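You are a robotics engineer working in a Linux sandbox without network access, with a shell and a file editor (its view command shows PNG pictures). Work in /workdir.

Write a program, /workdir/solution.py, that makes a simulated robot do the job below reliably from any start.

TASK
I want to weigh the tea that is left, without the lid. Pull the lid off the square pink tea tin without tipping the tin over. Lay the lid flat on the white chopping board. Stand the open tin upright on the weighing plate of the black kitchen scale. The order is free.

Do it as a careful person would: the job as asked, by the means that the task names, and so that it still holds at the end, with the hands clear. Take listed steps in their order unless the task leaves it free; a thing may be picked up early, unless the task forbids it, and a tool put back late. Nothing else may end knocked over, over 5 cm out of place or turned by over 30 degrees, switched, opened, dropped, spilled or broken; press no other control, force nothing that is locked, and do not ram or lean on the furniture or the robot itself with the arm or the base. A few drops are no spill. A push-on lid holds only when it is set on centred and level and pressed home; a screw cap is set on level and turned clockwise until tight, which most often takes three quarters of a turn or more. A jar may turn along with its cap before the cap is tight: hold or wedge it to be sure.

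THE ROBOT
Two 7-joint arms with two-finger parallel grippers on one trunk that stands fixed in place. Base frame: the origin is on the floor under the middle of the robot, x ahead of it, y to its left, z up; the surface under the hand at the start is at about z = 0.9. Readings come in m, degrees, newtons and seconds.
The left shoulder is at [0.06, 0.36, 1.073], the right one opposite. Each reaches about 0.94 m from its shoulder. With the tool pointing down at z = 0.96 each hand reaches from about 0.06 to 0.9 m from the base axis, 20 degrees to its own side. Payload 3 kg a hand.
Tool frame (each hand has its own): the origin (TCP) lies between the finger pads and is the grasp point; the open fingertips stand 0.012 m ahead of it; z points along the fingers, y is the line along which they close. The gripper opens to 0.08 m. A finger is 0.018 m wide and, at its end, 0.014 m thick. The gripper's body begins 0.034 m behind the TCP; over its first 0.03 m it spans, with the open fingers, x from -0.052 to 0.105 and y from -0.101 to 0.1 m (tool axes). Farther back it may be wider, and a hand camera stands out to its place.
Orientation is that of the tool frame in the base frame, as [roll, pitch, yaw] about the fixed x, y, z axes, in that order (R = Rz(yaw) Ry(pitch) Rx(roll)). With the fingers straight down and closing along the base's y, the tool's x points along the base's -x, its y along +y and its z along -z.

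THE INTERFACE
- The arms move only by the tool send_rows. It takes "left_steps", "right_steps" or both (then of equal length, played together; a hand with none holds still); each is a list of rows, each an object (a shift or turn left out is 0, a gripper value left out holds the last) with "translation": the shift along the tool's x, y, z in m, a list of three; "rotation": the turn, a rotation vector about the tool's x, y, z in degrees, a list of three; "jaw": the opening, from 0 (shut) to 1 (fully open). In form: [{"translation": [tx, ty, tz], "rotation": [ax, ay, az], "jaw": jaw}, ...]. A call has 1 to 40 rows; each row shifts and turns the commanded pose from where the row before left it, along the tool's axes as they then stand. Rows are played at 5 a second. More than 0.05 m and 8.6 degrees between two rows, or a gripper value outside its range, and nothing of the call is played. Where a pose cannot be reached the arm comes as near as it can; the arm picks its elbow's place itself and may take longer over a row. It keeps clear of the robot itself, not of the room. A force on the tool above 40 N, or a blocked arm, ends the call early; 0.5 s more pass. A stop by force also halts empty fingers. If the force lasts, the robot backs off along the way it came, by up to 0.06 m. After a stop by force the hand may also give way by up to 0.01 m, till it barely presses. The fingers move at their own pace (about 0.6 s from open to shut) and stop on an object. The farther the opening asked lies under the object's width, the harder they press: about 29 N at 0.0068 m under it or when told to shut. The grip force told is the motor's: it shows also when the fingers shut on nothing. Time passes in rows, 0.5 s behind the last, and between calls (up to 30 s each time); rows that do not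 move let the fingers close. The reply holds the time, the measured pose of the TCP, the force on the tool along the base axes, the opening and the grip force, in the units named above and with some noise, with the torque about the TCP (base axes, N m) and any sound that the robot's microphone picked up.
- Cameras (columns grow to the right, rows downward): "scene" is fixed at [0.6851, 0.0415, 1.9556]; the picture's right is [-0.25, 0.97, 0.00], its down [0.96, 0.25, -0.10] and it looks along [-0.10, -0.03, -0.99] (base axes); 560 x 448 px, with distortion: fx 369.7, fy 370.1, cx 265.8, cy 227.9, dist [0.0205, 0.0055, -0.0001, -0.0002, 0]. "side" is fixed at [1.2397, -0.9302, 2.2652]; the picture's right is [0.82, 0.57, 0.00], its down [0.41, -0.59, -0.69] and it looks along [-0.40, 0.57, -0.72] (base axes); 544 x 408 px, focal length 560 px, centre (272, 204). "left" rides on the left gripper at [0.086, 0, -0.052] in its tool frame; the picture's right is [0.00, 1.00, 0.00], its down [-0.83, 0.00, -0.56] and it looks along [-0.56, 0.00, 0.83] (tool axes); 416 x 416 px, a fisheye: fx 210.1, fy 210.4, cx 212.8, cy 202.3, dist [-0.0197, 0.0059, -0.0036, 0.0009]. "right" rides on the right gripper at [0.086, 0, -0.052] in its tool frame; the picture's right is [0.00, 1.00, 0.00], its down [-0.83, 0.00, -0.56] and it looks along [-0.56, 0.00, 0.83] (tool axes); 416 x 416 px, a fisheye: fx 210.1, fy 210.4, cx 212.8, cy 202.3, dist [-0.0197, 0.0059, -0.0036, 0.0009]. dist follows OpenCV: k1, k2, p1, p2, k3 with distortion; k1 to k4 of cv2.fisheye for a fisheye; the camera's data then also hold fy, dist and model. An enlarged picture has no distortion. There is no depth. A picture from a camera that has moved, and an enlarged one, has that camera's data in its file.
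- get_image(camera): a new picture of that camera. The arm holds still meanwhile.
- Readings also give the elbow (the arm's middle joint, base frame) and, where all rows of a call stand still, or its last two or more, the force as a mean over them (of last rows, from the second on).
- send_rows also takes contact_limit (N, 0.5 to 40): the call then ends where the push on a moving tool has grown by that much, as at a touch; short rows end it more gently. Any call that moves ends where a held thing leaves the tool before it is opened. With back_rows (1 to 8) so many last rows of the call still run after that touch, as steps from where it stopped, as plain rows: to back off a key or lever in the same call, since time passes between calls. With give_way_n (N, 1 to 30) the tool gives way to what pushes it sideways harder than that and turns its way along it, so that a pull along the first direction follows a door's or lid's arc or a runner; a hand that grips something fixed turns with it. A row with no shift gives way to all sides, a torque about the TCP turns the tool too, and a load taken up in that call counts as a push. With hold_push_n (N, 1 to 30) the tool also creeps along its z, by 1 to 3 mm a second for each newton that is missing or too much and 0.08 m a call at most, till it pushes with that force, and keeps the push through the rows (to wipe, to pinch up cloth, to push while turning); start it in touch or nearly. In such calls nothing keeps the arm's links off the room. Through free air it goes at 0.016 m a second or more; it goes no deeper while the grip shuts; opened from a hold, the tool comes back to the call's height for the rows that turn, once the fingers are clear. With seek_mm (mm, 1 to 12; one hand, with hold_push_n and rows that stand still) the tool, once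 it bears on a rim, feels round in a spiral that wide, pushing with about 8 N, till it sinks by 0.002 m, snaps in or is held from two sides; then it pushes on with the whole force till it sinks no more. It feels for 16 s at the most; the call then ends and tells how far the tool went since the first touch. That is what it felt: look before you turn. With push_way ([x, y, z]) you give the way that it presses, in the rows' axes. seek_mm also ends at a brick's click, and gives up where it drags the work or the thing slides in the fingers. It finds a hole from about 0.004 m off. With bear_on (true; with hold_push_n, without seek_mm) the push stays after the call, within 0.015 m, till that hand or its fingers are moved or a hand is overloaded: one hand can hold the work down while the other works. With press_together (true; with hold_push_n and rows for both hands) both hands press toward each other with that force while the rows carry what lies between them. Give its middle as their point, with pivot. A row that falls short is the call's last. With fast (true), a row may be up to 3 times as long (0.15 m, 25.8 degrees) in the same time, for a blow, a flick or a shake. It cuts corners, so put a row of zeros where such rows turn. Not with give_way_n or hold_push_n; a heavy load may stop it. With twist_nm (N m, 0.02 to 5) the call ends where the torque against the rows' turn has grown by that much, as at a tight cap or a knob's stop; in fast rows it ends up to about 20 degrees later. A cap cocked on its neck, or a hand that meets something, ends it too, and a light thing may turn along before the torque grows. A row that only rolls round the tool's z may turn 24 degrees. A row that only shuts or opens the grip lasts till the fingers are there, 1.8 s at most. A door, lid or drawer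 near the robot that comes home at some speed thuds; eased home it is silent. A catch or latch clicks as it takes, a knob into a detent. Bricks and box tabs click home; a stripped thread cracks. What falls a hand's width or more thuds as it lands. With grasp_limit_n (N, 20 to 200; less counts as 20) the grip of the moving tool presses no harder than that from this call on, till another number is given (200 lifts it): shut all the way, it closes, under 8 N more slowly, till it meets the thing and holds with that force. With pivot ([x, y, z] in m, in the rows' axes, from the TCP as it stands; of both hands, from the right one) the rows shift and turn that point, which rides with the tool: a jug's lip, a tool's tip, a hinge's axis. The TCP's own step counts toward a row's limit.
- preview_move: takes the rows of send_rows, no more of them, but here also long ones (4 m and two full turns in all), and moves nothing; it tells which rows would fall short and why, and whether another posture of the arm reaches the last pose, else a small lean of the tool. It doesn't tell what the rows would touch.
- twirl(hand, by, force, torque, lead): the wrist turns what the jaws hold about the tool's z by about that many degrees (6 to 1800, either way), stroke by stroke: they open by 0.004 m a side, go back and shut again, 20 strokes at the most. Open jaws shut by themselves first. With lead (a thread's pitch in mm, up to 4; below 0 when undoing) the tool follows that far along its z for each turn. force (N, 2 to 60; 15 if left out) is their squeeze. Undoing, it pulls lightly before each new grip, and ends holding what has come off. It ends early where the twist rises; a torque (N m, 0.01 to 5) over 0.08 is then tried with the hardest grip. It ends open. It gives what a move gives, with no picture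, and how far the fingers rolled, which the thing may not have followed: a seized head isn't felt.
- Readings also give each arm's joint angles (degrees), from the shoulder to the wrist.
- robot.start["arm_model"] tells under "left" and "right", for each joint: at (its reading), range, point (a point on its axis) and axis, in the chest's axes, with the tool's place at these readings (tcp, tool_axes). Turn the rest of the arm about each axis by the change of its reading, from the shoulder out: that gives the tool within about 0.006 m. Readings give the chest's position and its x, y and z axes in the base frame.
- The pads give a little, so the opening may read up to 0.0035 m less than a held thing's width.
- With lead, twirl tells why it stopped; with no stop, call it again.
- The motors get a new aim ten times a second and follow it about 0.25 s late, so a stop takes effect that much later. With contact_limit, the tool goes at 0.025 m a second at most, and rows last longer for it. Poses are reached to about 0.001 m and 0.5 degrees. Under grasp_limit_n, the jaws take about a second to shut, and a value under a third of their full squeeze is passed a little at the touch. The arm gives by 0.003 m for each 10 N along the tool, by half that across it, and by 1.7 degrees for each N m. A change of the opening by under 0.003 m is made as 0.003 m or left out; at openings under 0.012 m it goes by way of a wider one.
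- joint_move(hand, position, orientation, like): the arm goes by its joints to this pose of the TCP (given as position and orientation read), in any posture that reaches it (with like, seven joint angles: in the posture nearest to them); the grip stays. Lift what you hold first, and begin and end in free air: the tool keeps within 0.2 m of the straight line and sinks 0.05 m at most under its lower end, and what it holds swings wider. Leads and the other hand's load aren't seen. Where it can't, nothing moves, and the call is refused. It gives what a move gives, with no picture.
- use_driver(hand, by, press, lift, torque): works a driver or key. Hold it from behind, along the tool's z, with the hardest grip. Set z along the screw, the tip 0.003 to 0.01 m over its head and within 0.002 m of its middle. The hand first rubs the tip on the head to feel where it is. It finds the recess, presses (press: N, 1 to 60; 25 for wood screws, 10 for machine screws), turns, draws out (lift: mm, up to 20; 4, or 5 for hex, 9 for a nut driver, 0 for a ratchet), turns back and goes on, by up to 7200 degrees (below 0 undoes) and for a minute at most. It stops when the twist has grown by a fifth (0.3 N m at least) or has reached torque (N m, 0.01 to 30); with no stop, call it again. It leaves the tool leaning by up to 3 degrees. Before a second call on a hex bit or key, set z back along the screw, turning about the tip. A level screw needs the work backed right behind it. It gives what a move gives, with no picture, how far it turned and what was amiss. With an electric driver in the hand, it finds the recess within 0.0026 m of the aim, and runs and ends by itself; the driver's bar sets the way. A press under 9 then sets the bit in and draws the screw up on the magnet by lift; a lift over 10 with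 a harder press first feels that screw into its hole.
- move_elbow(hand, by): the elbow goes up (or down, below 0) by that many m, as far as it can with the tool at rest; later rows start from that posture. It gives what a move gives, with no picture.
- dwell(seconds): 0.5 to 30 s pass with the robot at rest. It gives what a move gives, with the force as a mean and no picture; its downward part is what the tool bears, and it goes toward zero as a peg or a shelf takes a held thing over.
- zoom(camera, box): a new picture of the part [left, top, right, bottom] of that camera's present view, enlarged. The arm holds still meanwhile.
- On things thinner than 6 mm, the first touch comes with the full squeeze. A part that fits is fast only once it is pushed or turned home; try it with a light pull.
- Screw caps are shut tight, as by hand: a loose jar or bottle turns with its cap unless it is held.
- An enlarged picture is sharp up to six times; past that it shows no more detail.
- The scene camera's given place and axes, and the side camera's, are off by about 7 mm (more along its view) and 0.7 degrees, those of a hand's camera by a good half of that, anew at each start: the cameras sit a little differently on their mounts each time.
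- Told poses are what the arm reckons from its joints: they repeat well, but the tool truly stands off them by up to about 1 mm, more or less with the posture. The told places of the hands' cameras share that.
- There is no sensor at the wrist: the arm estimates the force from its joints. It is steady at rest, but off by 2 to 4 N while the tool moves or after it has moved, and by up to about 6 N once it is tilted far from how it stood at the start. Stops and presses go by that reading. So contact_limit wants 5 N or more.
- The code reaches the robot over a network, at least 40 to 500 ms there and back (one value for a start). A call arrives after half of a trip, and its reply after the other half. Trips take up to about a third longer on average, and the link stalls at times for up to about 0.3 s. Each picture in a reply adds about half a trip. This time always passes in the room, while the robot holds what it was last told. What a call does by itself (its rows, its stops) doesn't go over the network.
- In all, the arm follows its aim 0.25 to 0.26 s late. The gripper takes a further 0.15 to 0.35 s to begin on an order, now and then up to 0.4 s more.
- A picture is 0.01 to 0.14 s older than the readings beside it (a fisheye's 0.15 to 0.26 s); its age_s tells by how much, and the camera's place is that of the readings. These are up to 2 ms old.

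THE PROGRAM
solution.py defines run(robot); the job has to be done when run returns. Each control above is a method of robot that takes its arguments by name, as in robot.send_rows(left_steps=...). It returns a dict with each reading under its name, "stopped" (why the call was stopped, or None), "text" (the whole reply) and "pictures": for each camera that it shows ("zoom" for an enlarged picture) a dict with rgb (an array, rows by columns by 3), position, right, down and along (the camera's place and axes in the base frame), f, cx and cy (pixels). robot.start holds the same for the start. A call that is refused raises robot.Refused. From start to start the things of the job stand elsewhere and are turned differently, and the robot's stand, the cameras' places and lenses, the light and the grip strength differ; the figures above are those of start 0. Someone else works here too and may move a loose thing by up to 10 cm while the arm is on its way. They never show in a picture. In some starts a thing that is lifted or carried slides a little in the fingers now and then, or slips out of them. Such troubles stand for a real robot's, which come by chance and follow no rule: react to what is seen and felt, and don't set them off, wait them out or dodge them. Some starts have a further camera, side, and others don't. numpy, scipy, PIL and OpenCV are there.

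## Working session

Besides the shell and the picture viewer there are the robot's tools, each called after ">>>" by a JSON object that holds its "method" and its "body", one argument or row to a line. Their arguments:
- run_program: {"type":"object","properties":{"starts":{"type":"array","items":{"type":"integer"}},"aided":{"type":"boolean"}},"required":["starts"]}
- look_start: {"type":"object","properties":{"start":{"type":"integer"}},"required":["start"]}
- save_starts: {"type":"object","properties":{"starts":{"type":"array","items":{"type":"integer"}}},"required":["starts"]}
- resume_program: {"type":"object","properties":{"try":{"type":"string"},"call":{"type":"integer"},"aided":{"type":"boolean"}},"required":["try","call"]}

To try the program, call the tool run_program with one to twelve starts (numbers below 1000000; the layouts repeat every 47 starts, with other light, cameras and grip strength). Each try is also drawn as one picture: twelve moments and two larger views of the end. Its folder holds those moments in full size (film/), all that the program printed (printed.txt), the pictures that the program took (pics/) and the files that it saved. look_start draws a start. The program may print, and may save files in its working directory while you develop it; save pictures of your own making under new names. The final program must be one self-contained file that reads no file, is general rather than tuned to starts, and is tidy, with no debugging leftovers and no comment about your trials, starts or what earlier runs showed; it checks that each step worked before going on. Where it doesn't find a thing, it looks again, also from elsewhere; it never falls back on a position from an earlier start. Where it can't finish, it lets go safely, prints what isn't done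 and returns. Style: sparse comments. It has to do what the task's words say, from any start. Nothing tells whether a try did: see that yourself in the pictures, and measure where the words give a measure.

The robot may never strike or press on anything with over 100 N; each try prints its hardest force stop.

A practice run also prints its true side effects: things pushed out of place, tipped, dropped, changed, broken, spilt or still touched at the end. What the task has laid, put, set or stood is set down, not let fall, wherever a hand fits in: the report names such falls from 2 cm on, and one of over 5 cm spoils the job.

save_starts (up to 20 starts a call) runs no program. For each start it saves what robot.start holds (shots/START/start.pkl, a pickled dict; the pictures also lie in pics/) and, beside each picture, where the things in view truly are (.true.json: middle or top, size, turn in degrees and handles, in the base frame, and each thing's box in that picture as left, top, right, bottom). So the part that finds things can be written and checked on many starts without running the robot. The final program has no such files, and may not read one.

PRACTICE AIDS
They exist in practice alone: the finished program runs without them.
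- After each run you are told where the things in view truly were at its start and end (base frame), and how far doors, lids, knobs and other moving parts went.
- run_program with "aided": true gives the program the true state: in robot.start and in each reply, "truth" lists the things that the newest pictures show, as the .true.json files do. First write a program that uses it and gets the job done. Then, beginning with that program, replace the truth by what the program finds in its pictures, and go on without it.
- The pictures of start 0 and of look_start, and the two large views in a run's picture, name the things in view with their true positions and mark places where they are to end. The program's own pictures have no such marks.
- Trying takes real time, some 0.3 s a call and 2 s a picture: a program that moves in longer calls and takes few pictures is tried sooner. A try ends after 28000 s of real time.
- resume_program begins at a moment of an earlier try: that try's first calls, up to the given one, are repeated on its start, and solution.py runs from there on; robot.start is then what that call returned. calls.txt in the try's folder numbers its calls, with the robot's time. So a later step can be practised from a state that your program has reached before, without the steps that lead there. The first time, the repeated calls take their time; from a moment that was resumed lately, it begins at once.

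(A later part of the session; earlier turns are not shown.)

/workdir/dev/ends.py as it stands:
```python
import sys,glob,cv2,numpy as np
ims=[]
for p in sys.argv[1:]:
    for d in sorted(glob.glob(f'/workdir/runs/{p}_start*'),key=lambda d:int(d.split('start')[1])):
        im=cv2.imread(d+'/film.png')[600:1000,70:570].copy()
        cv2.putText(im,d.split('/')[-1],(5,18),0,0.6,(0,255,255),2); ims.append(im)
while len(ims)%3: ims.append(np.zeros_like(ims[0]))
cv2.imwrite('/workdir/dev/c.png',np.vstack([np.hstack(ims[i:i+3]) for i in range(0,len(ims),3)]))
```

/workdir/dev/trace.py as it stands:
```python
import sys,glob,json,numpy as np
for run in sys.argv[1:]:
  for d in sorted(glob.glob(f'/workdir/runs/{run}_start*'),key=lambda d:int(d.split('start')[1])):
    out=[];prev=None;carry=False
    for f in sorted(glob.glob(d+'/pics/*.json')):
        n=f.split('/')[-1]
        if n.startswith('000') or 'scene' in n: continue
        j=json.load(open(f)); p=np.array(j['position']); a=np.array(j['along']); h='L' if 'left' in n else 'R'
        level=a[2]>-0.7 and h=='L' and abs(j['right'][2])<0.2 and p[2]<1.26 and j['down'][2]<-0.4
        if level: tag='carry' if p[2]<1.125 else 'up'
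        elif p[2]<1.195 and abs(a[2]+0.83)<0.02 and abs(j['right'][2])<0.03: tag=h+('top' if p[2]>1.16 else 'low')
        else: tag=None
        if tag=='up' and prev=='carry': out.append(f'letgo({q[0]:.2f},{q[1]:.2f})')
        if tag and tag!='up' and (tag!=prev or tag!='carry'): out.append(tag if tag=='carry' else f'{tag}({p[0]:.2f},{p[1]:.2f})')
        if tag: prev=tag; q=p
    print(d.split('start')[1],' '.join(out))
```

View /workdir/dev/c.png

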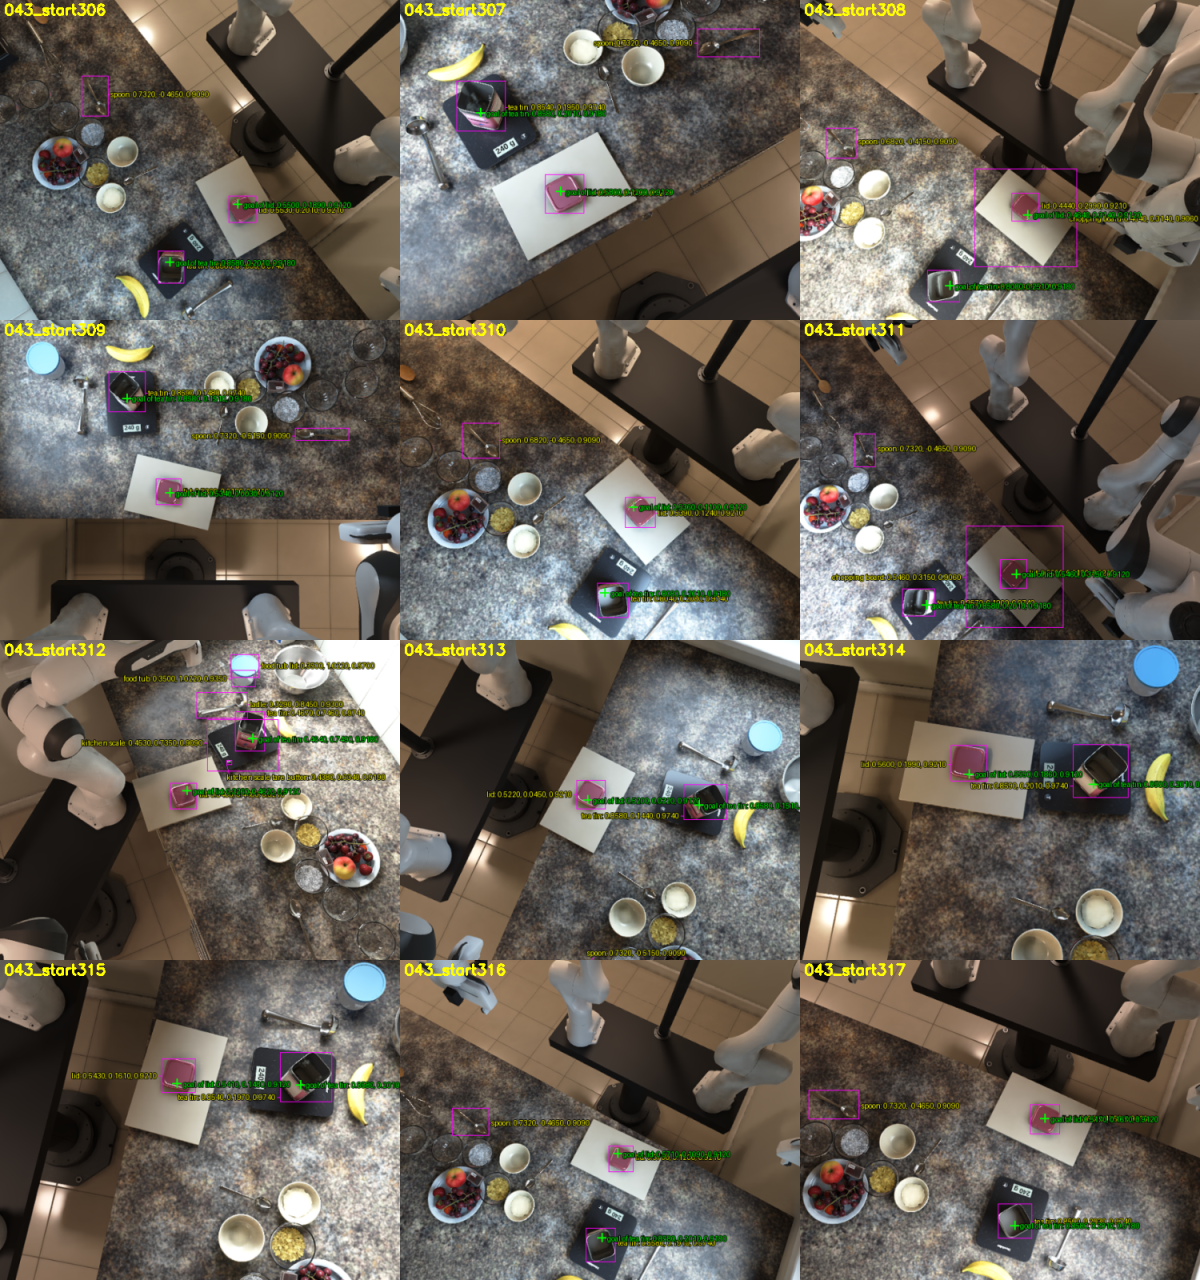

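```bash
cd /workdir; sed -i "s/        else: tag=None/        else: tag=None\n        if h=='L' and prev=='carry' and 1.125<p[2]<1.2: tag='up'/" dev/trace.py; python3 dev/trace.py 043; md5sum solution.py
```

```text
306 Rtop(0.61,-0.27) Rtop(0.54,-0.22) carry letgo(0.75,0.29)
307 Rtop(0.58,-0.13) Rtop(0.56,-0.20) carry letgo(0.75,0.29) Rlow(0.57,-0.11) Rlow(0.57,-0.11)
308 Rtop(0.44,-0.20) Rtop(0.44,-0.20) Rtop(0.45,-0.21) carry letgo(0.70,0.34)
309 Rtop(0.49,-0.32) Rtop(0.51,-0.26) Rtop(0.51,-0.26) carry letgo(0.54,0.16) carry letgo(0.54,0.17) carry letgo(0.53,0.17) carry letgo(0.75,0.24)
310 Rtop(0.58,-0.36) Rtop(0.51,-0.25) carry letgo(0.70,0.29)
311 Rtop(0.51,-0.39) Rtop(0.50,-0.25) carry letgo(0.55,0.04) carry letgo(0.55,0.04) carry letgo(0.76,0.28) Llow(0.49,0.02)
312 Rtop(0.62,0.08) Rtop(0.62,0.11) carry letgo(0.33,0.74) Llow(0.54,0.19) Llow(0.53,0.19)
313 Rtop(0.58,-0.28) Rtop(0.54,-0.23) carry letgo(0.75,0.23)
314 Rtop(0.73,0.01) Rtop(0.58,-0.18) carry letgo(0.75,0.29)
315 Rtop(0.59,-0.14) Rtop(0.56,-0.20) carry letgo(0.55,-0.05) carry letgo(0.75,0.29)
316 Rtop(0.49,-0.30) Rtop(0.50,-0.25) carry letgo(0.76,0.28)
317 Rtop(0.58,-0.36) Rtop(0.53,-0.24) carry letgo(0.55,0.06) carry letgo(0.74,0.29)
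63e68d5be8c6175fde9d1e253d8e8a0b  solution.py
```

>>> {"method": "run_program", "body": {
  "starts": [318,319,320,321,322,323,324,325,326,327,328,330]
}}

```text
start 318: the program ran to its end; ended at 245 s after 143 calls; force stops 0; side effects: none; picture: runs/044_start318/film.png
truly, at the start (base frame, m): tea tin middle [0.542, -0.331, 0.956], turned -104.0 degrees; lid middle [0.542, -0.331, 1.007], turned -104.0 degrees; chopping board top [0.572, 0.283, 0.912], turned -93.0 degrees; kitchen scale pan top [0.908, 0.201, 0.918], turned -86.0 degrees; chopping board middle [0.572, 0.283, 0.906], turned -93.0 degrees; kitchen scale tare button middle [0.808, 0.139, 0.919], slid to -0.0 (shut 0.0, open 0.002)
truly, at the end (base frame, m): tea tin middle [0.909, 0.201, 0.974], turned -40.0 degrees; lid middle [0.548, 0.223, 0.921], turned -92.0 degrees; chopping board top [0.572, 0.283, 0.912], turned -93.0 degrees; kitchen scale pan top [0.908, 0.201, 0.918], turned -86.0 degrees; chopping board middle [0.572, 0.283, 0.906], turned -93.0 degrees
truly, parts that move: kitchen scale tare button slides from 0 (shut) to 2 (open) mm: -0 at the start, -0 to -0 on the way, -0 at the end; top counter drawer slides from 0 (shut) to 475 (open) mm: 0 at the start, 0 to 0 on the way, 0 at the end; second counter drawer slides from 0 (shut) to 475 (open) mm: 0 at the start, 0 to 0 on the way, 0 at the end; baking cupboard door turns from 0 (shut) to 108 (open) degrees: 0 at the start, 0 to 0 on the way, 0 at the end
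Done: the open tin stands on the scale and the lid lies on the board.

start 319: the program ran to its end; ended at 217 s after 122 calls; force stops 0; side effects: none; picture: runs/044_start319/film.png
truly, at the start (base frame, m): tea tin middle [0.654, -0.26, 0.956], turned 6.0 degrees; lid middle [0.654, -0.26, 1.007], turned 6.0 degrees; chopping board top [0.609, 0.167, 0.912], turned 90.0 degrees; kitchen scale pan top [0.858, 0.201, 0.918], turned -86.0 degrees; chopping board middle [0.609, 0.167, 0.906], turned 90.0 degrees; kitchen scale tare button middle [0.758, 0.139, 0.919], slid to -0.0 (shut 0.0, open 0.002); kitchen scale middle [0.84, 0.2, 0.909], turned -86.0 degrees; deep china bowl middle [0.768, -0.212, 0.926], turned -90.0 degrees; ladle middle [0.83, 0.365, 0.93], turned -2.0 degrees; spoon middle [0.732, -0.465, 0.909], turned 85.0 degrees; teaspoon middle [0.768, -0.115, 0.907], turned -10.0 degrees; glass sugar bowl middle [0.82, -0.339, 0.926], turned -90.0 degrees
truly, at the end (base frame, m): tea tin middle [0.859, 0.2, 0.974], turned 50.0 degrees; lid middle [0.59, 0.179, 0.921], turned 1.0 degrees; chopping board top [0.609, 0.167, 0.912], turned 90.0 degrees; kitchen scale pan top [0.858, 0.201, 0.918], turned -86.0 degrees; spoon middle [0.732, -0.465, 0.909], turned 85.0 degrees
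truly, parts that move: kitchen scale tare button slides from 0 (shut) to 2 (open) mm: -0 at the start, -0 to -0 on the way, -0 at the end
Done: the open tin stands on the scale and the lid lies on the board.

start 320: the program ran to its end; ended at 255 s after 161 calls; force stops 0; side effects: none; picture: runs/044_start320/film.png
truly, at the start (base frame, m): tea tin middle [0.492, -0.209, 0.956], turned -130.0 degrees; lid middle [0.492, -0.209, 1.007], turned -130.0 degrees; chopping board top [0.545, 0.235, 0.912], turned -74.0 degrees; kitchen scale pan top [0.858, 0.151, 0.918], turned -86.0 degrees; chopping board middle [0.545, 0.235, 0.906], turned -74.0 degrees; kitchen scale tare button middle [0.758, 0.089, 0.919], slid to -0.0 (shut 0.0, open 0.002); kitchen scale middle [0.84, 0.15, 0.909], turned -86.0 degrees; ladle middle [0.83, 0.315, 0.93], turned -2.0 degrees; deep china bowl middle [0.768, -0.262, 0.926], turned -90.0 degrees; spoon middle [0.732, -0.515, 0.909], turned 85.0 degrees
truly, at the end (base frame, m): tea tin middle [0.858, 0.146, 0.974], turned -130.0 degrees; lid middle [0.526, 0.23, 0.921], turned -162.0 degrees; chopping board top [0.545, 0.235, 0.912], turned -74.0 degrees; kitchen scale pan top [0.858, 0.151, 0.918], turned -86.0 degrees; spoon middle [0.732, -0.515, 0.909], turned 85.0 degrees
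truly, parts that move: kitchen scale tare button slides from 0 (shut) to 2 (open) mm: -0 at the start, -0 to -0 on the way, -0 at the end; top counter drawer slides from 0 (shut) to 475 (open) mm: 0 at the start, 0 to 0 on the way, 0 at the end; second counter drawer slides from 0 (shut) to 475 (open) mm: 0 at the start, 0 to 0 on the way, 0 at the end; baking cupboard door turns from 0 (shut) to 108 (open) degrees: 0 at the start, 0 to 0 on the way, 0 at the end
Done: the open tin stands on the scale and the lid lies on the board.

start 321: the program ran to its end; ended at 344 s after 246 calls; force stops 0; side effects: none; picture: runs/044_start321/film.png
truly, at the start (base frame, m): tea tin middle [0.519, -0.131, 0.956], turned 155.0 degrees; lid middle [0.519, -0.131, 1.007], turned 155.0 degrees; chopping board top [0.546, 0.363, 0.912], turned -78.0 degrees; kitchen scale pan top [0.858, 0.251, 0.918], turned -86.0 degrees; chopping board middle [0.546, 0.363, 0.906], turned -78.0 degrees; deep china bowl middle [0.768, -0.162, 0.926], turned -90.0 degrees; kitchen scale tare button middle [0.758, 0.189, 0.919], slid to -0.0 (shut 0.0, open 0.002); glass sugar bowl middle [0.82, -0.288, 0.926], turned -90.0 degrees; teaspoon middle [0.768, -0.065, 0.907], turned -10.0 degrees; kitchen scale middle [0.84, 0.25, 0.909], turned -86.0 degrees; ladle middle [0.83, 0.415, 0.93], turned -2.0 degrees; spoon middle [0.732, -0.415, 0.909], turned 85.0 degrees; smoked glass bowl middle [0.889, -0.158, 0.926], turned -90.0 degrees; saffron box lid middle [0.897, -0.249, 0.93], turned -92.0 degrees; saffron box middle [0.896, -0.248, 0.925], turned -92.0 degrees; grape middle [0.935, -0.234, 0.933], turned -90.0 degrees
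truly, at the end (base frame, m): tea tin middle [0.856, 0.248, 0.974], turned -132.0 degrees; lid middle [0.543, 0.37, 0.921], turned -79.0 degrees; chopping board top [0.546, 0.363, 0.912], turned -78.0 degrees; kitchen scale pan top [0.858, 0.251, 0.918], turned -86.0 degrees; chopping board middle [0.546, 0.363, 0.906], turned -78.0 degrees
truly, parts that move: kitchen scale tare button slides from 0 (shut) to 2 (open) mm: -0 at the start, -0 to -0 on the way, -0 at the end; top counter drawer slides from 0 (shut) to 475 (open) mm: 0 at the start, 0 to 0 on the way, 0 at the end; second counter drawer slides from 0 (shut) to 475 (open) mm: 0 at the start, 0 to 0 on the way, 0 at the end
Done: the open tin stands on the scale and the lid lies on the board.

start 322: the program ran to its end; ended at 253 s after 159 calls; force stops 0; side effects: none; picture: runs/044_start322/film.png
truly, at the start (base frame, m): tea tin middle [0.476, -0.108, 0.956], turned 32.0 degrees; lid middle [0.476, -0.108, 1.007], turned 32.0 degrees; chopping board top [0.47, 0.23, 0.912], turned 88.0 degrees; kitchen scale pan top [0.808, 0.201, 0.918], turned -86.0 degrees; chopping board middle [0.47, 0.23, 0.906], turned 88.0 degrees; deep china bowl middle [0.718, -0.212, 0.926], turned -90.0 degrees; teaspoon middle [0.718, -0.115, 0.907], turned -10.0 degrees; smoked glass bowl middle [0.839, -0.209, 0.926], turned -90.0 degrees; glass sugar bowl middle [0.77, -0.339, 0.926], turned -90.0 degrees; kitchen scale tare button middle [0.708, 0.139, 0.919], slid to -0.0 (shut 0.0, open 0.002); cream china bowl middle [0.845, -0.107, 0.919], turned -90.0 degrees; saffron box lid middle [0.847, -0.299, 0.93], turned -92.0 degrees; saffron box middle [0.846, -0.298, 0.925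], turned -92.0 degrees; grape middle [0.878, -0.262, 0.927], turned -90.0 degrees; grape middle [0.885, -0.284, 0.933], turned -90.0 degrees; grape middle [0.896, -0.251, 0.929], turned -90.0 degrees
truly, at the end (base frame, m): tea tin middle [0.799, 0.199, 0.974], turned 50.0 degrees; lid middle [0.469, 0.23, 0.921], turned -1.0 degrees; chopping board top [0.47, 0.23, 0.912], turned 88.0 degrees; kitchen scale pan top [0.808, 0.201, 0.918], turned -86.0 degrees; spoon middle [0.682, -0.465, 0.909], turned 85.0 degrees
truly, parts that move: kitchen scale tare button slides from 0 (shut) to 2 (open) mm: -0 at the start, -0 to -0 on the way, -0 at the end; top counter drawer slides from 0 (shut) to 475 (open) mm: 0 at the start, 0 to 0 on the way, 0 at the end; second counter drawer slides from 0 (shut) to 475 (open) mm: 0 at the start, 0 to 0 on the way, 0 at the end; baking cupboard door turns from 0 (shut) to 108 (open) degrees: 0 at the start, 0 to 0 on the way, 0 at the end
Done: the open tin stands on the scale and the lid lies on the board.

start 323: the program ran to its end; ended at 250 s after 126 calls; force stops 0; side effects: none; picture: runs/044_start323/film.png
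truly, at the start (base frame, m): tea tin middle [0.644, -0.404, 0.956], turned 71.0 degrees; lid middle [0.644, -0.404, 1.007], turned 71.0 degrees; chopping board top [0.529, 0.131, 0.912], turned 90.0 degrees; kitchen scale pan top [0.858, 0.201, 0.918], turned -86.0 degrees; chopping board middle [0.529, 0.131, 0.906], turned 90.0 degrees; spoon middle [0.732, -0.465, 0.909], turned 85.0 degrees; deep china bowl middle [0.768, -0.212, 0.926], turned -90.0 degrees
truly, at the end (base frame, m): tea tin middle [0.858, 0.202, 0.974], turned 140.0 degrees; lid middle [0.53, 0.14, 0.921], turned 91.0 degrees; chopping board top [0.529, 0.131, 0.912], turned 90.0 degrees; kitchen scale pan top [0.858, 0.201, 0.918], turned -86.0 degrees; spoon middle [0.732, -0.465, 0.909], turned 85.0 degrees
truly, parts that move: kitchen scale tare button slides from 0 (shut) to 2 (open) mm: -0 at the start, -0 to -0 on the way, -0 at the end
Done: the open tin stands on the scale and the lid lies on the board.

start 324: the program ran to its end; ended at 246 s after 133 calls; force stops 0; side effects: none; picture: runs/044_start324/film.png
truly, at the start (base frame, m): tea tin middle [0.497, -0.282, 0.956], turned 77.0 degrees; lid middle [0.497, -0.282, 1.007], turned 77.0 degrees; chopping board top [0.571, 0.159, 0.912], turned -74.0 degrees; kitchen scale pan top [0.858, 0.201, 0.918], turned -86.0 degrees; chopping board middle [0.571, 0.159, 0.906], turned -74.0 degrees; spoon middle [0.732, -0.465, 0.909], turned 85.0 degrees; kitchen scale tare button middle [0.758, 0.139, 0.919], slid to -0.0 (shut 0.0, open 0.002); glass sugar bowl middle [0.82, -0.338, 0.926], turned -90.0 degrees; deep china bowl middle [0.768, -0.212, 0.926], turned -90.0 degrees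; fluted glass bowl middle [0.859, -0.443, 0.928], turned -90.0 degrees; kitchen scale middle [0.84, 0.2, 0.909], turned -86.0 degrees; saffron box lid middle [0.897, -0.299, 0.93], turned -92.0 degrees; saffron box middle [0.896, -0.298, 0.925], turned -92.0 degrees; teaspoon middle [0.768, -0.115, 0.907], turned -10.0 degrees; apple middle [0.93, -0.352, 0.944], turned -90.0 degrees; smoked glass bowl middle [0.889, -0.208, 0.926], turned -90.0 degrees
truly, at the end (base frame, m): tea tin middle [0.855, 0.197, 0.974], turned 141.0 degrees; lid middle [0.568, 0.17, 0.921], turned 106.0 degrees; chopping board top [0.571, 0.159, 0.912], turned -74.0 degrees; kitchen scale pan top [0.858, 0.201, 0.918], turned -86.0 degrees; spoon middle [0.732, -0.465, 0.909], turned 85.0 degrees
truly, parts that move: kitchen scale tare button slides from 0 (shut) to 2 (open) mm: -0 at the start, -0 to -0 on the way, -0 at the end
Done: the open tin stands on the scale and the lid lies on the board.

start 325: the program ran to its end; ended at 254 s after 172 calls; force stops 0; side effects: none; picture: runs/044_start325/film.png
truly, at the start (base frame, m): tea tin middle [0.567, -0.402, 0.956], turned 29.0 degrees; lid middle [0.567, -0.402, 1.007], turned 29.0 degrees; chopping board top [0.544, 0.049, 0.912], turned -110.0 degrees; kitchen scale pan top [0.858, 0.151, 0.918], turned -86.0 degrees; chopping board middle [0.544, 0.049, 0.906], turned -110.0 degrees; kitchen scale tare button middle [0.758, 0.089, 0.919], slid to -0.0 (shut 0.0, open 0.002); kitchen scale middle [0.84, 0.15, 0.909], turned -86.0 degrees; deep china bowl middle [0.768, -0.262, 0.926], turned -90.0 degrees; spoon middle [0.732, -0.515, 0.909], turned 85.0 degrees; glass sugar bowl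 middle [0.82, -0.388, 0.926], turned -90.0 degrees; teaspoon middle [0.768, -0.165, 0.907], turned -10.0 degrees
truly, at the end (base frame, m): tea tin middle [0.866, 0.157, 0.974], turned 50.0 degrees; lid middle [0.54, 0.048, 0.921], turned -20.0 degrees; chopping board top [0.544, 0.049, 0.912], turned -110.0 degrees; kitchen scale pan top [0.858, 0.151, 0.918], turned -86.0 degrees; spoon middle [0.732, -0.515, 0.909], turned 85.0 degrees
truly, parts that move: kitchen scale tare button slides from 0 (shut) to 2 (open) mm: -0 at the start, -0 to -0 on the way, -0 at the end
Done: the open tin stands on the scale and the lid lies on the board.

start 326: the program ran to its end; ended at 235 s after 130 calls; force stops 0; side effects: none; picture: runs/044_start326/film.png
truly, at the start (base frame, m): tea tin middle [0.527, -0.479, 0.956], turned 23.0 degrees; lid middle [0.527, -0.479, 1.007], turned 23.0 degrees; chopping board top [0.493, 0.017, 0.912], turned -86.0 degrees; kitchen scale pan top [0.808, 0.151, 0.918], turned -86.0 degrees; kitchen scale tare button middle [0.708, 0.089, 0.919], slid to -0.0 (shut 0.0, open 0.002); chopping board middle [0.493, 0.017, 0.906], turned -86.0 degrees; kitchen scale middle [0.79, 0.15, 0.909], turned -86.0 degrees; teaspoon middle [0.718, -0.165, 0.907], turned -10.0 degrees; cream china bowl middle [0.845, -0.156, 0.919], turned -90.0 degrees; deep china bowl middle [0.718, -0.262, 0.926], turned -90.0 degrees; ladle middle [0.78, 0.315, 0.93], turned -2.0 degrees; spoon middle [0.682, -0.515, 0.909], turned 85.0 degrees; smoked glass bowl middle [0.839, -0.258, 0.926], turned -90.0 degrees
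truly, at the end (base frame, m): tea tin middle [0.8, 0.153, 0.974], turned 50.0 degrees; lid middle [0.493, 0.03, 0.921], turned 4.0 degrees; chopping board top [0.493, 0.017, 0.912], turned -86.0 degrees; kitchen scale pan top [0.808, 0.151, 0.918], turned -86.0 degrees; spoon middle [0.682, -0.515, 0.909], turned 85.0 degrees
truly, parts that move: kitchen scale tare button slides from 0 (shut) to 2 (open) mm: -0 at the start, -0 to -0 on the way, -0 at the end
Done: the open tin stands on the scale and the lid lies on the board.

start 327: the program ran to its end; ended at 314 s after 210 calls; force stops 0; side effects: none; picture: runs/044_start327/film.png
truly, at the start (base frame, m): tea tin middle [0.604, -0.348, 0.956], turned -135.0 degrees; lid middle [0.604, -0.348, 1.007], turned -135.0 degrees; chopping board top [0.534, 0.145, 0.912], turned 81.0 degrees; kitchen scale pan top [0.858, 0.201, 0.918], turned -86.0 degrees; chopping board middle [0.534, 0.145, 0.906], turned 81.0 degrees; kitchen scale tare button middle [0.758, 0.139, 0.919], slid to -0.0 (shut 0.0, open 0.002); kitchen scale middle [0.84, 0.2, 0.909], turned -86.0 degrees; deep china bowl middle [0.768, -0.212, 0.926], turned -90.0 degrees; spoon middle [0.732, -0.465, 0.909], turned 85.0 degrees
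truly, at the end (base frame, m): tea tin middle [0.856, 0.192, 0.974], turned -133.0 degrees; lid middle [0.533, 0.143, 0.921], turned 170.0 degrees; chopping board top [0.534, 0.145, 0.912], turned 81.0 degrees; kitchen scale pan top [0.858, 0.201, 0.918], turned -86.0 degrees; spoon middle [0.732, -0.465, 0.909], turned 85.0 degrees
truly, parts that move: kitchen scale tare button slides from 0 (shut) to 2 (open) mm: -0 at the start, -0 to -0 on the way, -0 at the end; top counter drawer slides from 0 (shut) to 475 (open) mm: 0 at the start, 0 to 0 on the way, 0 at the end
Done: the open tin stands on the scale and the lid lies on the board.

start 328: the program ran to its end; ended at 220 s after 118 calls; force stops 0; side effects: none; picture: runs/044_start328/film.png
truly, at the start (base frame, m): tea tin middle [0.539, -0.176, 0.956], turned -155.0 degrees; lid middle [0.539, -0.176, 1.007], turned -155.0 degrees; chopping board top [0.514, 0.089, 0.912], turned -87.0 degrees; kitchen scale pan top [0.808, 0.151, 0.918], turned -86.0 degrees; chopping board middle [0.514, 0.089, 0.906], turned -87.0 degrees; kitchen scale tare button middle [0.708, 0.089, 0.919], slid to -0.0 (shut 0.0, open 0.002); deep china bowl middle [0.718, -0.262, 0.926], turned -90.0 degrees; teaspoon middle [0.718, -0.165, 0.907], turned -10.0 degrees
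truly, at the end (base frame, m): tea tin middle [0.807, 0.149, 0.974], turned -131.0 degrees; lid middle [0.515, 0.102, 0.921], turned -176.0 degrees; chopping board top [0.514, 0.089, 0.912], turned -87.0 degrees; kitchen scale pan top [0.808, 0.151, 0.918], turned -86.0 degrees; spoon middle [0.682, -0.515, 0.909], turned 85.0 degrees
truly, parts that move: kitchen scale tare button slides from 0 (shut) to 2 (open) mm: -0 at the start, -0 to -0 on the way, -0 at the end; top counter drawer slides from 0 (shut) to 475 (open) mm: 0 at the start, 0 to 0 on the way, 0 at the end; baking cupboard door turns from 0 (shut) to 108 (open) degrees: 0 at the start, 0 to 0 on the way, 0 at the end
Done: the open tin stands on the scale and the lid lies on the board.

start 330: the program ran to its end; ended at 210 s after 124 calls; force stops 0; side effects: none; picture: runs/044_start330/film.png
truly, at the start (base frame, m): tea tin middle [0.601, -0.33, 0.956], turned 136.0 degrees; lid middle [0.601, -0.33, 1.007], turned 136.0 degrees; chopping board top [0.538, 0.115, 0.912], turned -96.0 degrees; kitchen scale pan top [0.858, 0.151, 0.918], turned -86.0 degrees; kitchen scale tare button middle [0.758, 0.089, 0.919], slid to -0.0 (shut 0.0, open 0.002); chopping board middle [0.538, 0.115, 0.906], turned -96.0 degrees; kitchen scale middle [0.84, 0.15, 0.909], turned -86.0 degrees; spoon middle [0.732, -0.515, 0.909], turned 85.0 degrees; deep china bowl middle [0.768, -0.262, 0.926], turned -90.0 degrees; ladle middle [0.83, 0.315, 0.93], turned -2.0 degrees; teaspoon middle [0.768, -0.165, 0.907], turned -10.0 degrees; glass sugar bowl middle [0.82, -0.389, 0.926], turned -90.0 degrees; cream china bowl middle [0.895, -0.157, 0.919], turned -90.0 degrees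; banana middle [1.012, 0.15, 0.919], turned -90.0 degrees
truly, at the end (base frame, m): tea tin middle [0.856, 0.145, 0.974], turned 140.0 degrees; lid middle [0.54, 0.124, 0.921], turned 84.0 degrees; chopping board top [0.538, 0.115, 0.912], turned -96.0 degrees; kitchen scale pan top [0.858, 0.151, 0.918], turned -86.0 degrees; spoon middle [0.732, -0.515, 0.909], turned 85.0 degrees
truly, parts that move: kitchen scale tare button slides from 0 (shut) to 2 (open) mm: -0 at the start, -0 to -0 on the way, -0 at the end
Done: the open tin stands on the scale and the lid lies on the board.
```

```bash
cd /workdir && md5sum solution.py dev/main.py && python3 dev/ends.py 044 && python3 dev/trace.py 044 && wc -l solution.py
```

```text
63e68d5be8c6175fde9d1e253d8e8a0b  solution.py
63e68d5be8c6175fde9d1e253d8e8a0b  dev/main.py
318 Rtop(0.54,-0.34) Rtop(0.56,-0.20) carry letgo(0.80,0.29) Rlow(0.55,-0.01)
319 Rtop(0.65,-0.27) Rtop(0.57,-0.19) carry letgo(0.75,0.29)
320 Rtop(0.48,-0.22) Rtop(0.50,-0.21) Rtop(0.52,-0.22) carry letgo(0.75,0.24) Rlow(0.52,-0.18) Rlow(0.51,-0.10)
321 Rtop(0.51,-0.14) Rtop(0.52,-0.20) carry letgo(0.56,0.10) carry letgo(0.56,0.09) carry letgo(0.54,0.40) carry letgo(0.54,0.41) carry letgo(0.53,0.42) carry letgo(0.75,0.34) Llow(0.52,-0.23)
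322 Rtop(0.48,-0.12) Rtop(0.48,-0.19) carry letgo(0.69,0.29) Rlow(0.48,-0.32) Rlow(0.48,-0.30) Rlow(0.48,-0.30) Rlow(0.48,-0.21)
323 Rtop(0.64,-0.41) Rtop(0.52,-0.25) carry letgo(0.75,0.29)
324 Rtop(0.49,-0.29) Rtop(0.49,-0.29) Rtop(0.51,-0.25) carry letgo(0.75,0.29)
325 Rtop(0.57,-0.41) Rtop(0.57,-0.41) Rtop(0.53,-0.24) carry letgo(0.54,0.13) carry letgo(0.76,0.24) Rlow(0.53,-0.22)
326 Rtop(0.77,-0.36) Rtop(0.53,-0.48) Rtop(0.46,-0.28) carry letgo(0.70,0.24)
327 Rtop(0.61,-0.36) Rtop(0.52,-0.25) carry letgo(0.52,-0.10) carry letgo(0.51,-0.09) carry letgo(0.51,0.25) carry letgo(0.76,0.28) Rlow(0.53,-0.04)
328 Rtop(0.55,-0.19) Rtop(0.53,-0.18) carry letgo(0.70,0.24)
330 Rtop(0.61,-0.34) Rtop(0.52,-0.24) carry letgo(0.75,0.23)
1041 solution.py
```

View /workdir/dev/c.png

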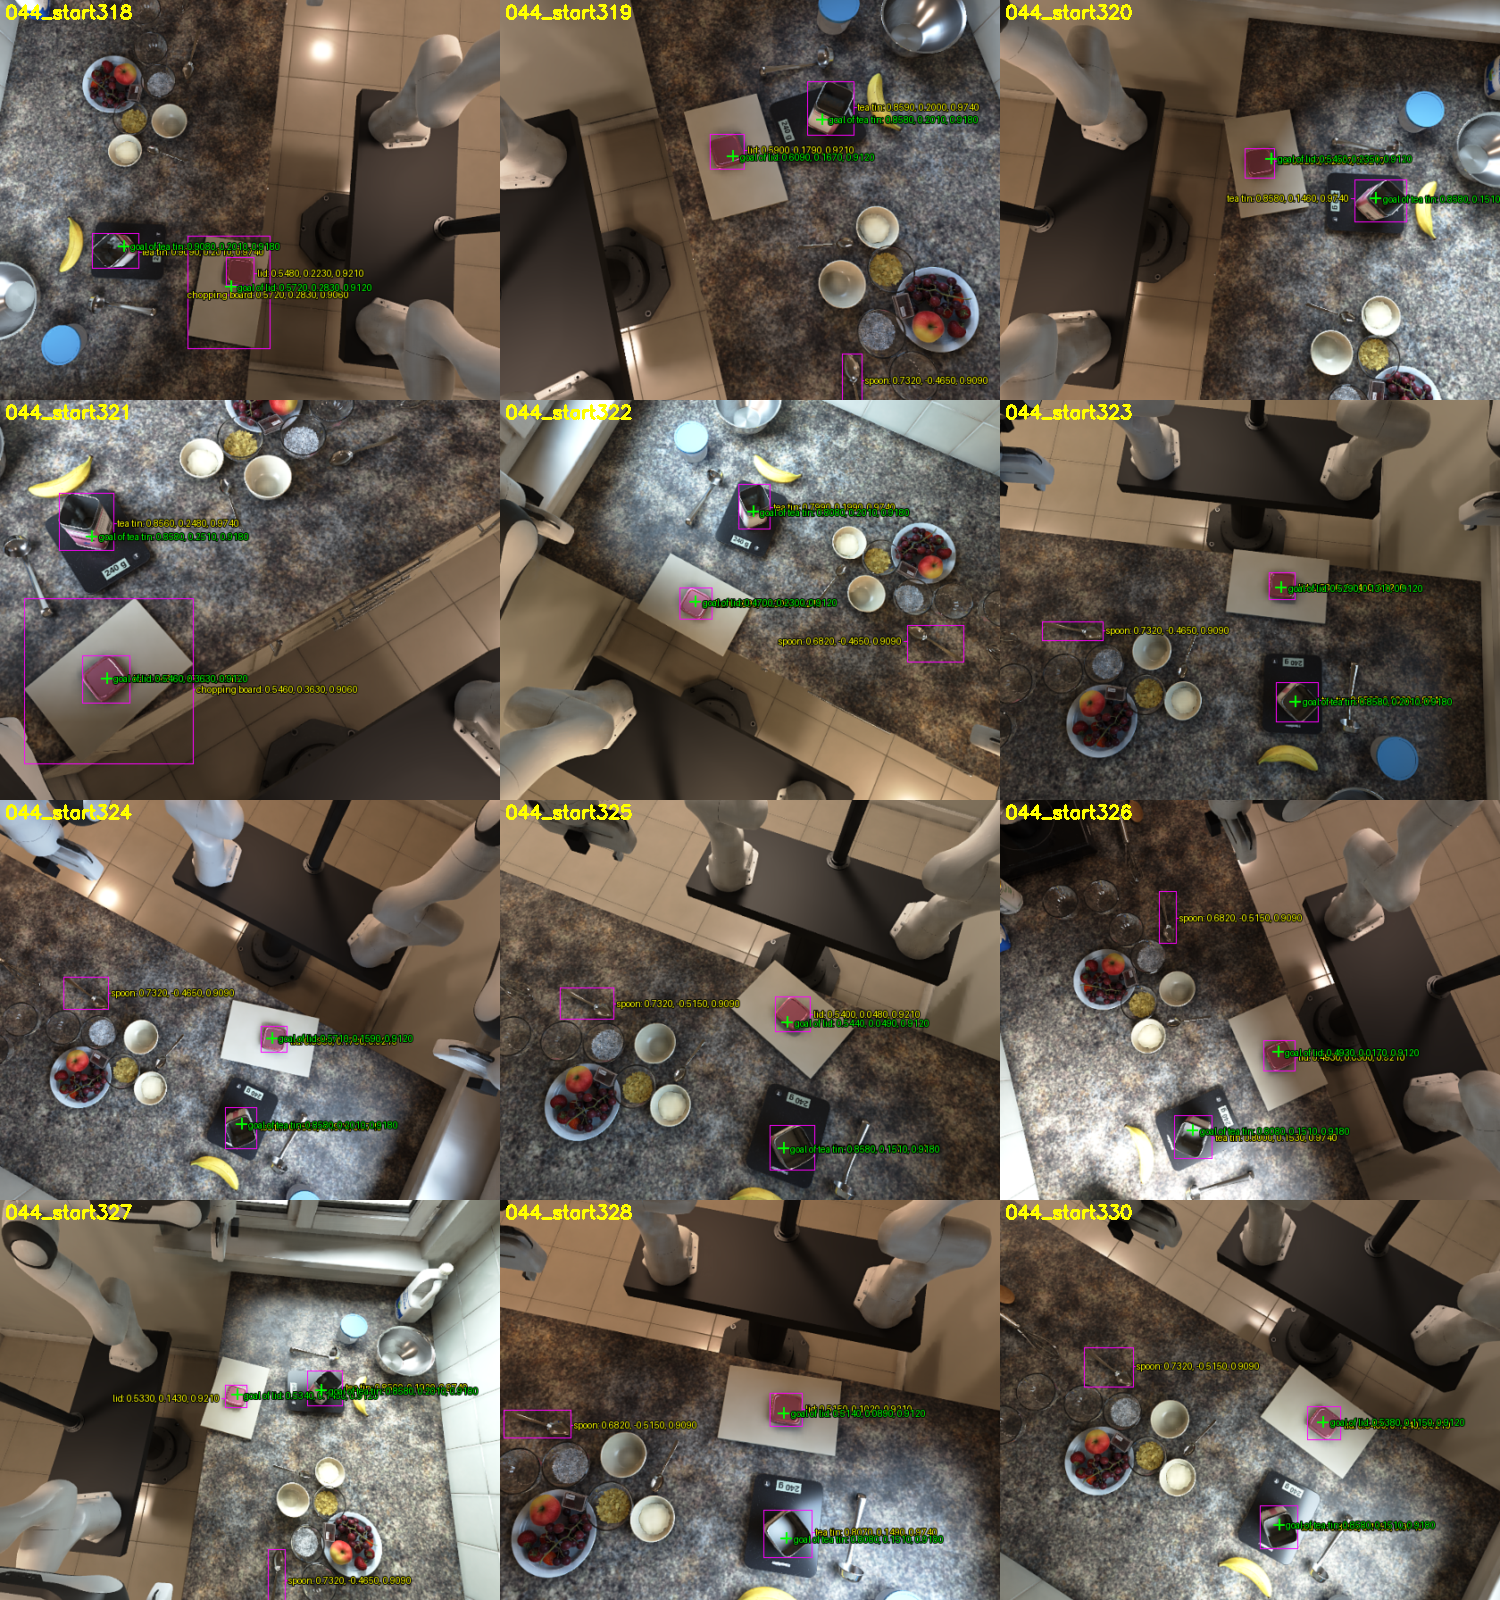

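```bash
cd /workdir && cat dev/trace.py; ls; d=$(ls -d */044_start321 2>/dev/null | head -1); echo $d; ls $d; cat $d/printed.txt | head -30; head -c 2500 $d/calls.txt; echo; python3 dev/trace.py 043
```

```text
import sys,glob,json,numpy as np
for run in sys.argv[1:]:
  for d in sorted(glob.glob(f'/workdir/runs/{run}_start*'),key=lambda d:int(d.split('start')[1])):
    out=[];prev=None;carry=False
    for f in sorted(glob.glob(d+'/pics/*.json')):
        n=f.split('/')[-1]
        if n.startswith('000') or 'scene' in n: continue
        j=json.load(open(f)); p=np.array(j['position']); a=np.array(j['along']); h='L' if 'left' in n else 'R'
        level=a[2]>-0.7 and h=='L' and abs(j['right'][2])<0.2 and p[2]<1.26 and j['down'][2]<-0.4
        if level: tag='carry' if p[2]<1.125 else 'up'
        elif p[2]<1.195 and abs(a[2]+0.83)<0.02 and abs(j['right'][2])<0.03: tag=h+('top' if p[2]>1.16 else 'low')
        else: tag=None
        if h=='L' and prev=='carry' and 1.125<p[2]<1.2: tag='up'
        if tag=='up' and prev=='carry': out.append(f'letgo({q[0]:.2f},{q[1]:.2f})')
        if tag and tag!='up' and (tag!=prev or tag!='carry'): out.append(tag if tag=='carry' else f'{tag}({p[0]:.2f},{p[1]:.2f})')
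        if tag: prev=tag; q=p
    print(d.split('start')[1],' '.join(out))
dev
pics
runs
shots
solution.py
start0
runs/044_start321
calls.txt
film
film.png
pics
printed.txt
solution.py
Done: the open tin stands on the scale and the lid lies on the board.
1 3.1 s send_rows
2 5.0 s send_rows
3 5.1 s get_image
4 8.2 s send_rows
5 8.3 s get_image
6 10.9 s send_rows
7 10.9 s get_image
8 12.9 s send_rows
9 13.0 s get_image
10 17.5 s send_rows
11 18.7 s send_rows
12 18.7 s get_image
13 21.4 s send_rows
14 21.4 s get_image
15 24.0 s send_rows
16 24.1 s get_image
17 26.5 s send_rows
18 26.5 s get_image
19 32.8 s send_rows
20 33.9 s send_rows
21 34.0 s get_image
22 36.1 s send_rows
23 36.2 s get_image
24 37.6 s send_rows
25 39.0 s send_rows
26 40.1 s send_rows
27 42.7 s send_rows
28 43.8 s send_rows
29 45.4 s send_rows
30 47.7 s send_rows
31 50.3 s send_rows
32 51.6 s send_rows
33 53.1 s send_rows
34 54.5 s send_rows
35 56.0 s send_rows
36 56.1 s get_image
37 57.7 s send_rows
38 59.1 s send_rows
39 60.2 s send_rows
40 62.4 s send_rows
41 63.6 s send_rows
42 64.8 s send_rows
43 67.3 s send_rows
44 67.4 s get_image
45 71.2 s send_rows
46 74.0 s send_rows
47 77.9 s send_rows
48 79.6 s send_rows
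49 82.6 s send_rows
50 84.1 s send_rows
51 85.9 s send_rows
52 88.4 s send_rows
53 88.5 s get_image
54 90.8 s send_rows
55 90.8 s get_image
56 93.5 s send_rows
57 93.6 s get_image
58 96.4 s send_rows
59 96.5 s get_image
60 99.0 s send_rows
61 99.1 s get_image
62 102.1 s send_rows
63 102.2 s get_image
64 104.1 s send_rows
65 105.1 s send_rows
66 107.6 s send_rows
67 107.7 s get_image
68 109.5 s send_rows
69 109.5 s get_image
70 112.5 s send_rows
71 112.6 s get_image
72 114.4 s send_rows
73 114.5 s get_image
74 116.5 s send_rows
75 116.5 s get_image
76 118.2 s send_rows
77 118.2 s get_image
78 120.9 s send_rows
79 122.7 s send_rows
80 122.7 s get_image
81 125.5 s send_rows
82 125.6 s get_image
83 127.4 s send_rows
84 128.4 s send_rows
85 131.0 s send_rows
86 131.0 s get_image
87 132.8 s send_rows
88 132.9 s get_image
89 135.3 s send_rows
90 135.4 s get_image
91 137.2 s send_rows
92 137.2 s get_image
93 139.1 s send_rows
94 139.1 s get_image
95 140.7 s send_rows
96 140.7 s get_image
97 143.3 s send_rows
98 144.7 s send_rows
99 144.8 s get_image
100 146.9 s send_rows
101 147.0 s get_image
102 149.4 s send_rows
103 149.5 s get_image
104 152.0 s send_rows
105 152.1 s get_image
106 154.4 s send_rows
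107 154.4 s get_image
108 156.7 s send_rows
109 156.8 s get_image
110 159.1 s send_rows
111 159.1 s get_image
112 160.9 s send_rows
113 161.0 s get_image
114 163.2 s send_rows
115 163.3 s get_image
116 165.7 s send_rows
117 165.7 s get_image
118 168.0 s send_rows
119 168.0 s get_image
120 170.5 s send_rows
121 170.6 s get_image
122 173.0 s 
306 Rtop(0.61,-0.27) Rtop(0.54,-0.22) carry letgo(0.75,0.29)
307 Rtop(0.58,-0.13) Rtop(0.56,-0.20) carry letgo(0.75,0.29) Rlow(0.57,-0.11) Rlow(0.57,-0.11)
308 Rtop(0.44,-0.20) Rtop(0.44,-0.20) Rtop(0.45,-0.21) carry letgo(0.70,0.34)
309 Rtop(0.49,-0.32) Rtop(0.51,-0.26) Rtop(0.51,-0.26) carry letgo(0.54,0.16) carry letgo(0.54,0.17) carry letgo(0.53,0.17) carry letgo(0.75,0.24)
310 Rtop(0.58,-0.36) Rtop(0.51,-0.25) carry letgo(0.70,0.29)
311 Rtop(0.51,-0.39) Rtop(0.50,-0.25) carry letgo(0.55,0.04) carry letgo(0.55,0.04) carry letgo(0.76,0.28) Llow(0.49,0.02)
312 Rtop(0.62,0.08) Rtop(0.62,0.11) carry letgo(0.33,0.74) Llow(0.54,0.19) Llow(0.53,0.19)
313 Rtop(0.58,-0.28) Rtop(0.54,-0.23) carry letgo(0.75,0.23)
314 Rtop(0.73,0.01) Rtop(0.58,-0.18) carry letgo(0.75,0.29)
315 Rtop(0.59,-0.14) Rtop(0.56,-0.20) carry letgo(0.55,-0.05) carry letgo(0.75,0.29)
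316 Rtop(0.49,-0.30) Rtop(0.50,-0.25) carry letgo(0.76,0.28)
317 Rtop(0.58,-0.36) Rtop(0.53,-0.24) carry letgo(0.55,0.06) carry letgo(0.74,0.29)
```

```bash
cd /workdir && for d in $(ls -d */043_start* */044_start* 2>/dev/null); do [ -d $d ] || continue; echo "== $d: $(cat $d/printed.txt | tr '\n' '|' | head -c 300)  thud:$(grep -ci thud $d/calls.txt) left:$(grep -ciE 'left the|slipp|leaves' $d/calls.txt)"; done; grep -n '#' solution.py | head -40; grep -nE 'open\(|pickle|truth|imwrite' solution.py
```

```text
== runs/043_start306: Done: the open tin stands on the scale and the lid lies on the board.|  thud:0 left:0
== runs/043_start307: Done: the open tin stands on the scale and the lid lies on the board.|  thud:0 left:0
== runs/043_start308: Done: the open tin stands on the scale and the lid lies on the board.|  thud:0 left:0
== runs/043_start309: Done: the open tin stands on the scale and the lid lies on the board.|  thud:0 left:0
== runs/043_start310: Done: the open tin stands on the scale and the lid lies on the board.|  thud:0 left:0
== runs/043_start311: Done: the open tin stands on the scale and the lid lies on the board.|  thud:0 left:0
== runs/043_start312: Done: the open tin stands on the scale and the lid lies on the board.|  thud:0 left:0
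== runs/043_start313: Done: the open tin stands on the scale and the lid lies on the board.|  thud:0 left:0
== runs/043_start314: Done: the open tin stands on the scale and the lid lies on the board.|  thud:0 left:0
== runs/043_start315: Done: the open tin stands on the scale and the lid lies on the board.|  thud:0 left:0
== runs/043_start316: Done: the open tin stands on the scale and the lid lies on the board.|  thud:0 left:0
== runs/043_start317: Done: the open tin stands on the scale and the lid lies on the board.|  thud:0 left:0
== runs/044_start318: Done: the open tin stands on the scale and the lid lies on the board.|  thud:0 left:0
== runs/044_start319: Done: the open tin stands on the scale and the lid lies on the board.|  thud:0 left:0
== runs/044_start320: Done: the open tin stands on the scale and the lid lies on the board.|  thud:0 left:0
== runs/044_start321: Done: the open tin stands on the scale and the lid lies on the board.|  thud:0 left:0
== runs/044_start322: Done: the open tin stands on the scale and the lid lies on the board.|  thud:0 left:0
== runs/044_start323: Done: the open tin stands on the scale and the lid lies on the board.|  thud:0 left:0
== runs/044_start324: Done: the open tin stands on the scale and the lid lies on the board.|  thud:0 left:0
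== runs/044_start325: Done: the open tin stands on the scale and the lid lies on the board.|  thud:0 left:0
== runs/044_start326: Done: the open tin stands on the scale and the lid lies on the board.|  thud:0 left:0
== runs/044_start327: Done: the open tin stands on the scale and the lid lies on the board.|  thud:0 left:0
== runs/044_start328: Done: the open tin stands on the scale and the lid lies on the board.|  thud:0 left:0
== runs/044_start330: Done: the open tin stands on the scale and the lid lies on the board.|  thud:0 left:0
21:BOARD_MIDDLE = 0.16, 0.08                  # where the lid's centre may lie
23:PLATE_OFFSET = 0.018                       # the weighing plate lies behind the scale's middle
24:ENTRY = 0.19                               # from just before the scale to the plate's middle
25:CAMERA = 0.075                             # from the TCP to a good view, along the tool's x
26:LID_GRIP = 0.0095                          # TCP over the lid's top
27:TIN_GRIP = np.array([-0.010, 0.0, 0.071])  # TCP from the tin's foot: ahead, left, up
28:OPEN, NARROW, SPREAD = 0.08, 0.03, 0.07    # jaw openings; the last two for gripping from inside
29:REACH = 0.29, 0.76                         # from the shoulder, with the fingers pointing down
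40:# ---------------------------------------------------------------- geometry
110:# ---------------------------------------------------------------- cameras
210:# ---------------------------------------------------------------- finding things
357:# ---------------------------------------------------------------- the hands
359:SIDE_GATE = np.array([0.55, 0.45, 1.2]), sideways(-40, 30)  # where the left hand turns between level and down
433:        # The commanded pose isn't told: the readings scatter round it, and reckoning alone drifts off it.
455:        half_turn = self.axes[:, 0] @ axes[:, 0] < -0.8  # the short way round may end at the wrist's stop
483:        if self.send(rows):  # a stop halts the fingers
529:# ---------------------------------------------------------------- the job
540:        slack = 0.012 if view.fisheye else 0.05  # the fixed camera isn't calibrated
588:                    self.left.lookouts[0] = (x, scale.centre @ spin(scale.yaw)[:, 1], z), axes  # in line with it
612:    # -- the lid
627:                yaw += hand.lid_yaw  # a quarter turn, so that the camera stands out beyond the hand
738:        offset = 0.012  # keeps the two hands apart
823:    # -- the open tin
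923:        self.scale = first_seen(find_scale, [hand.look(), fixed], self.scale, 'scale', 0.6)  # the tin hides a part
998:    # -- the whole
```

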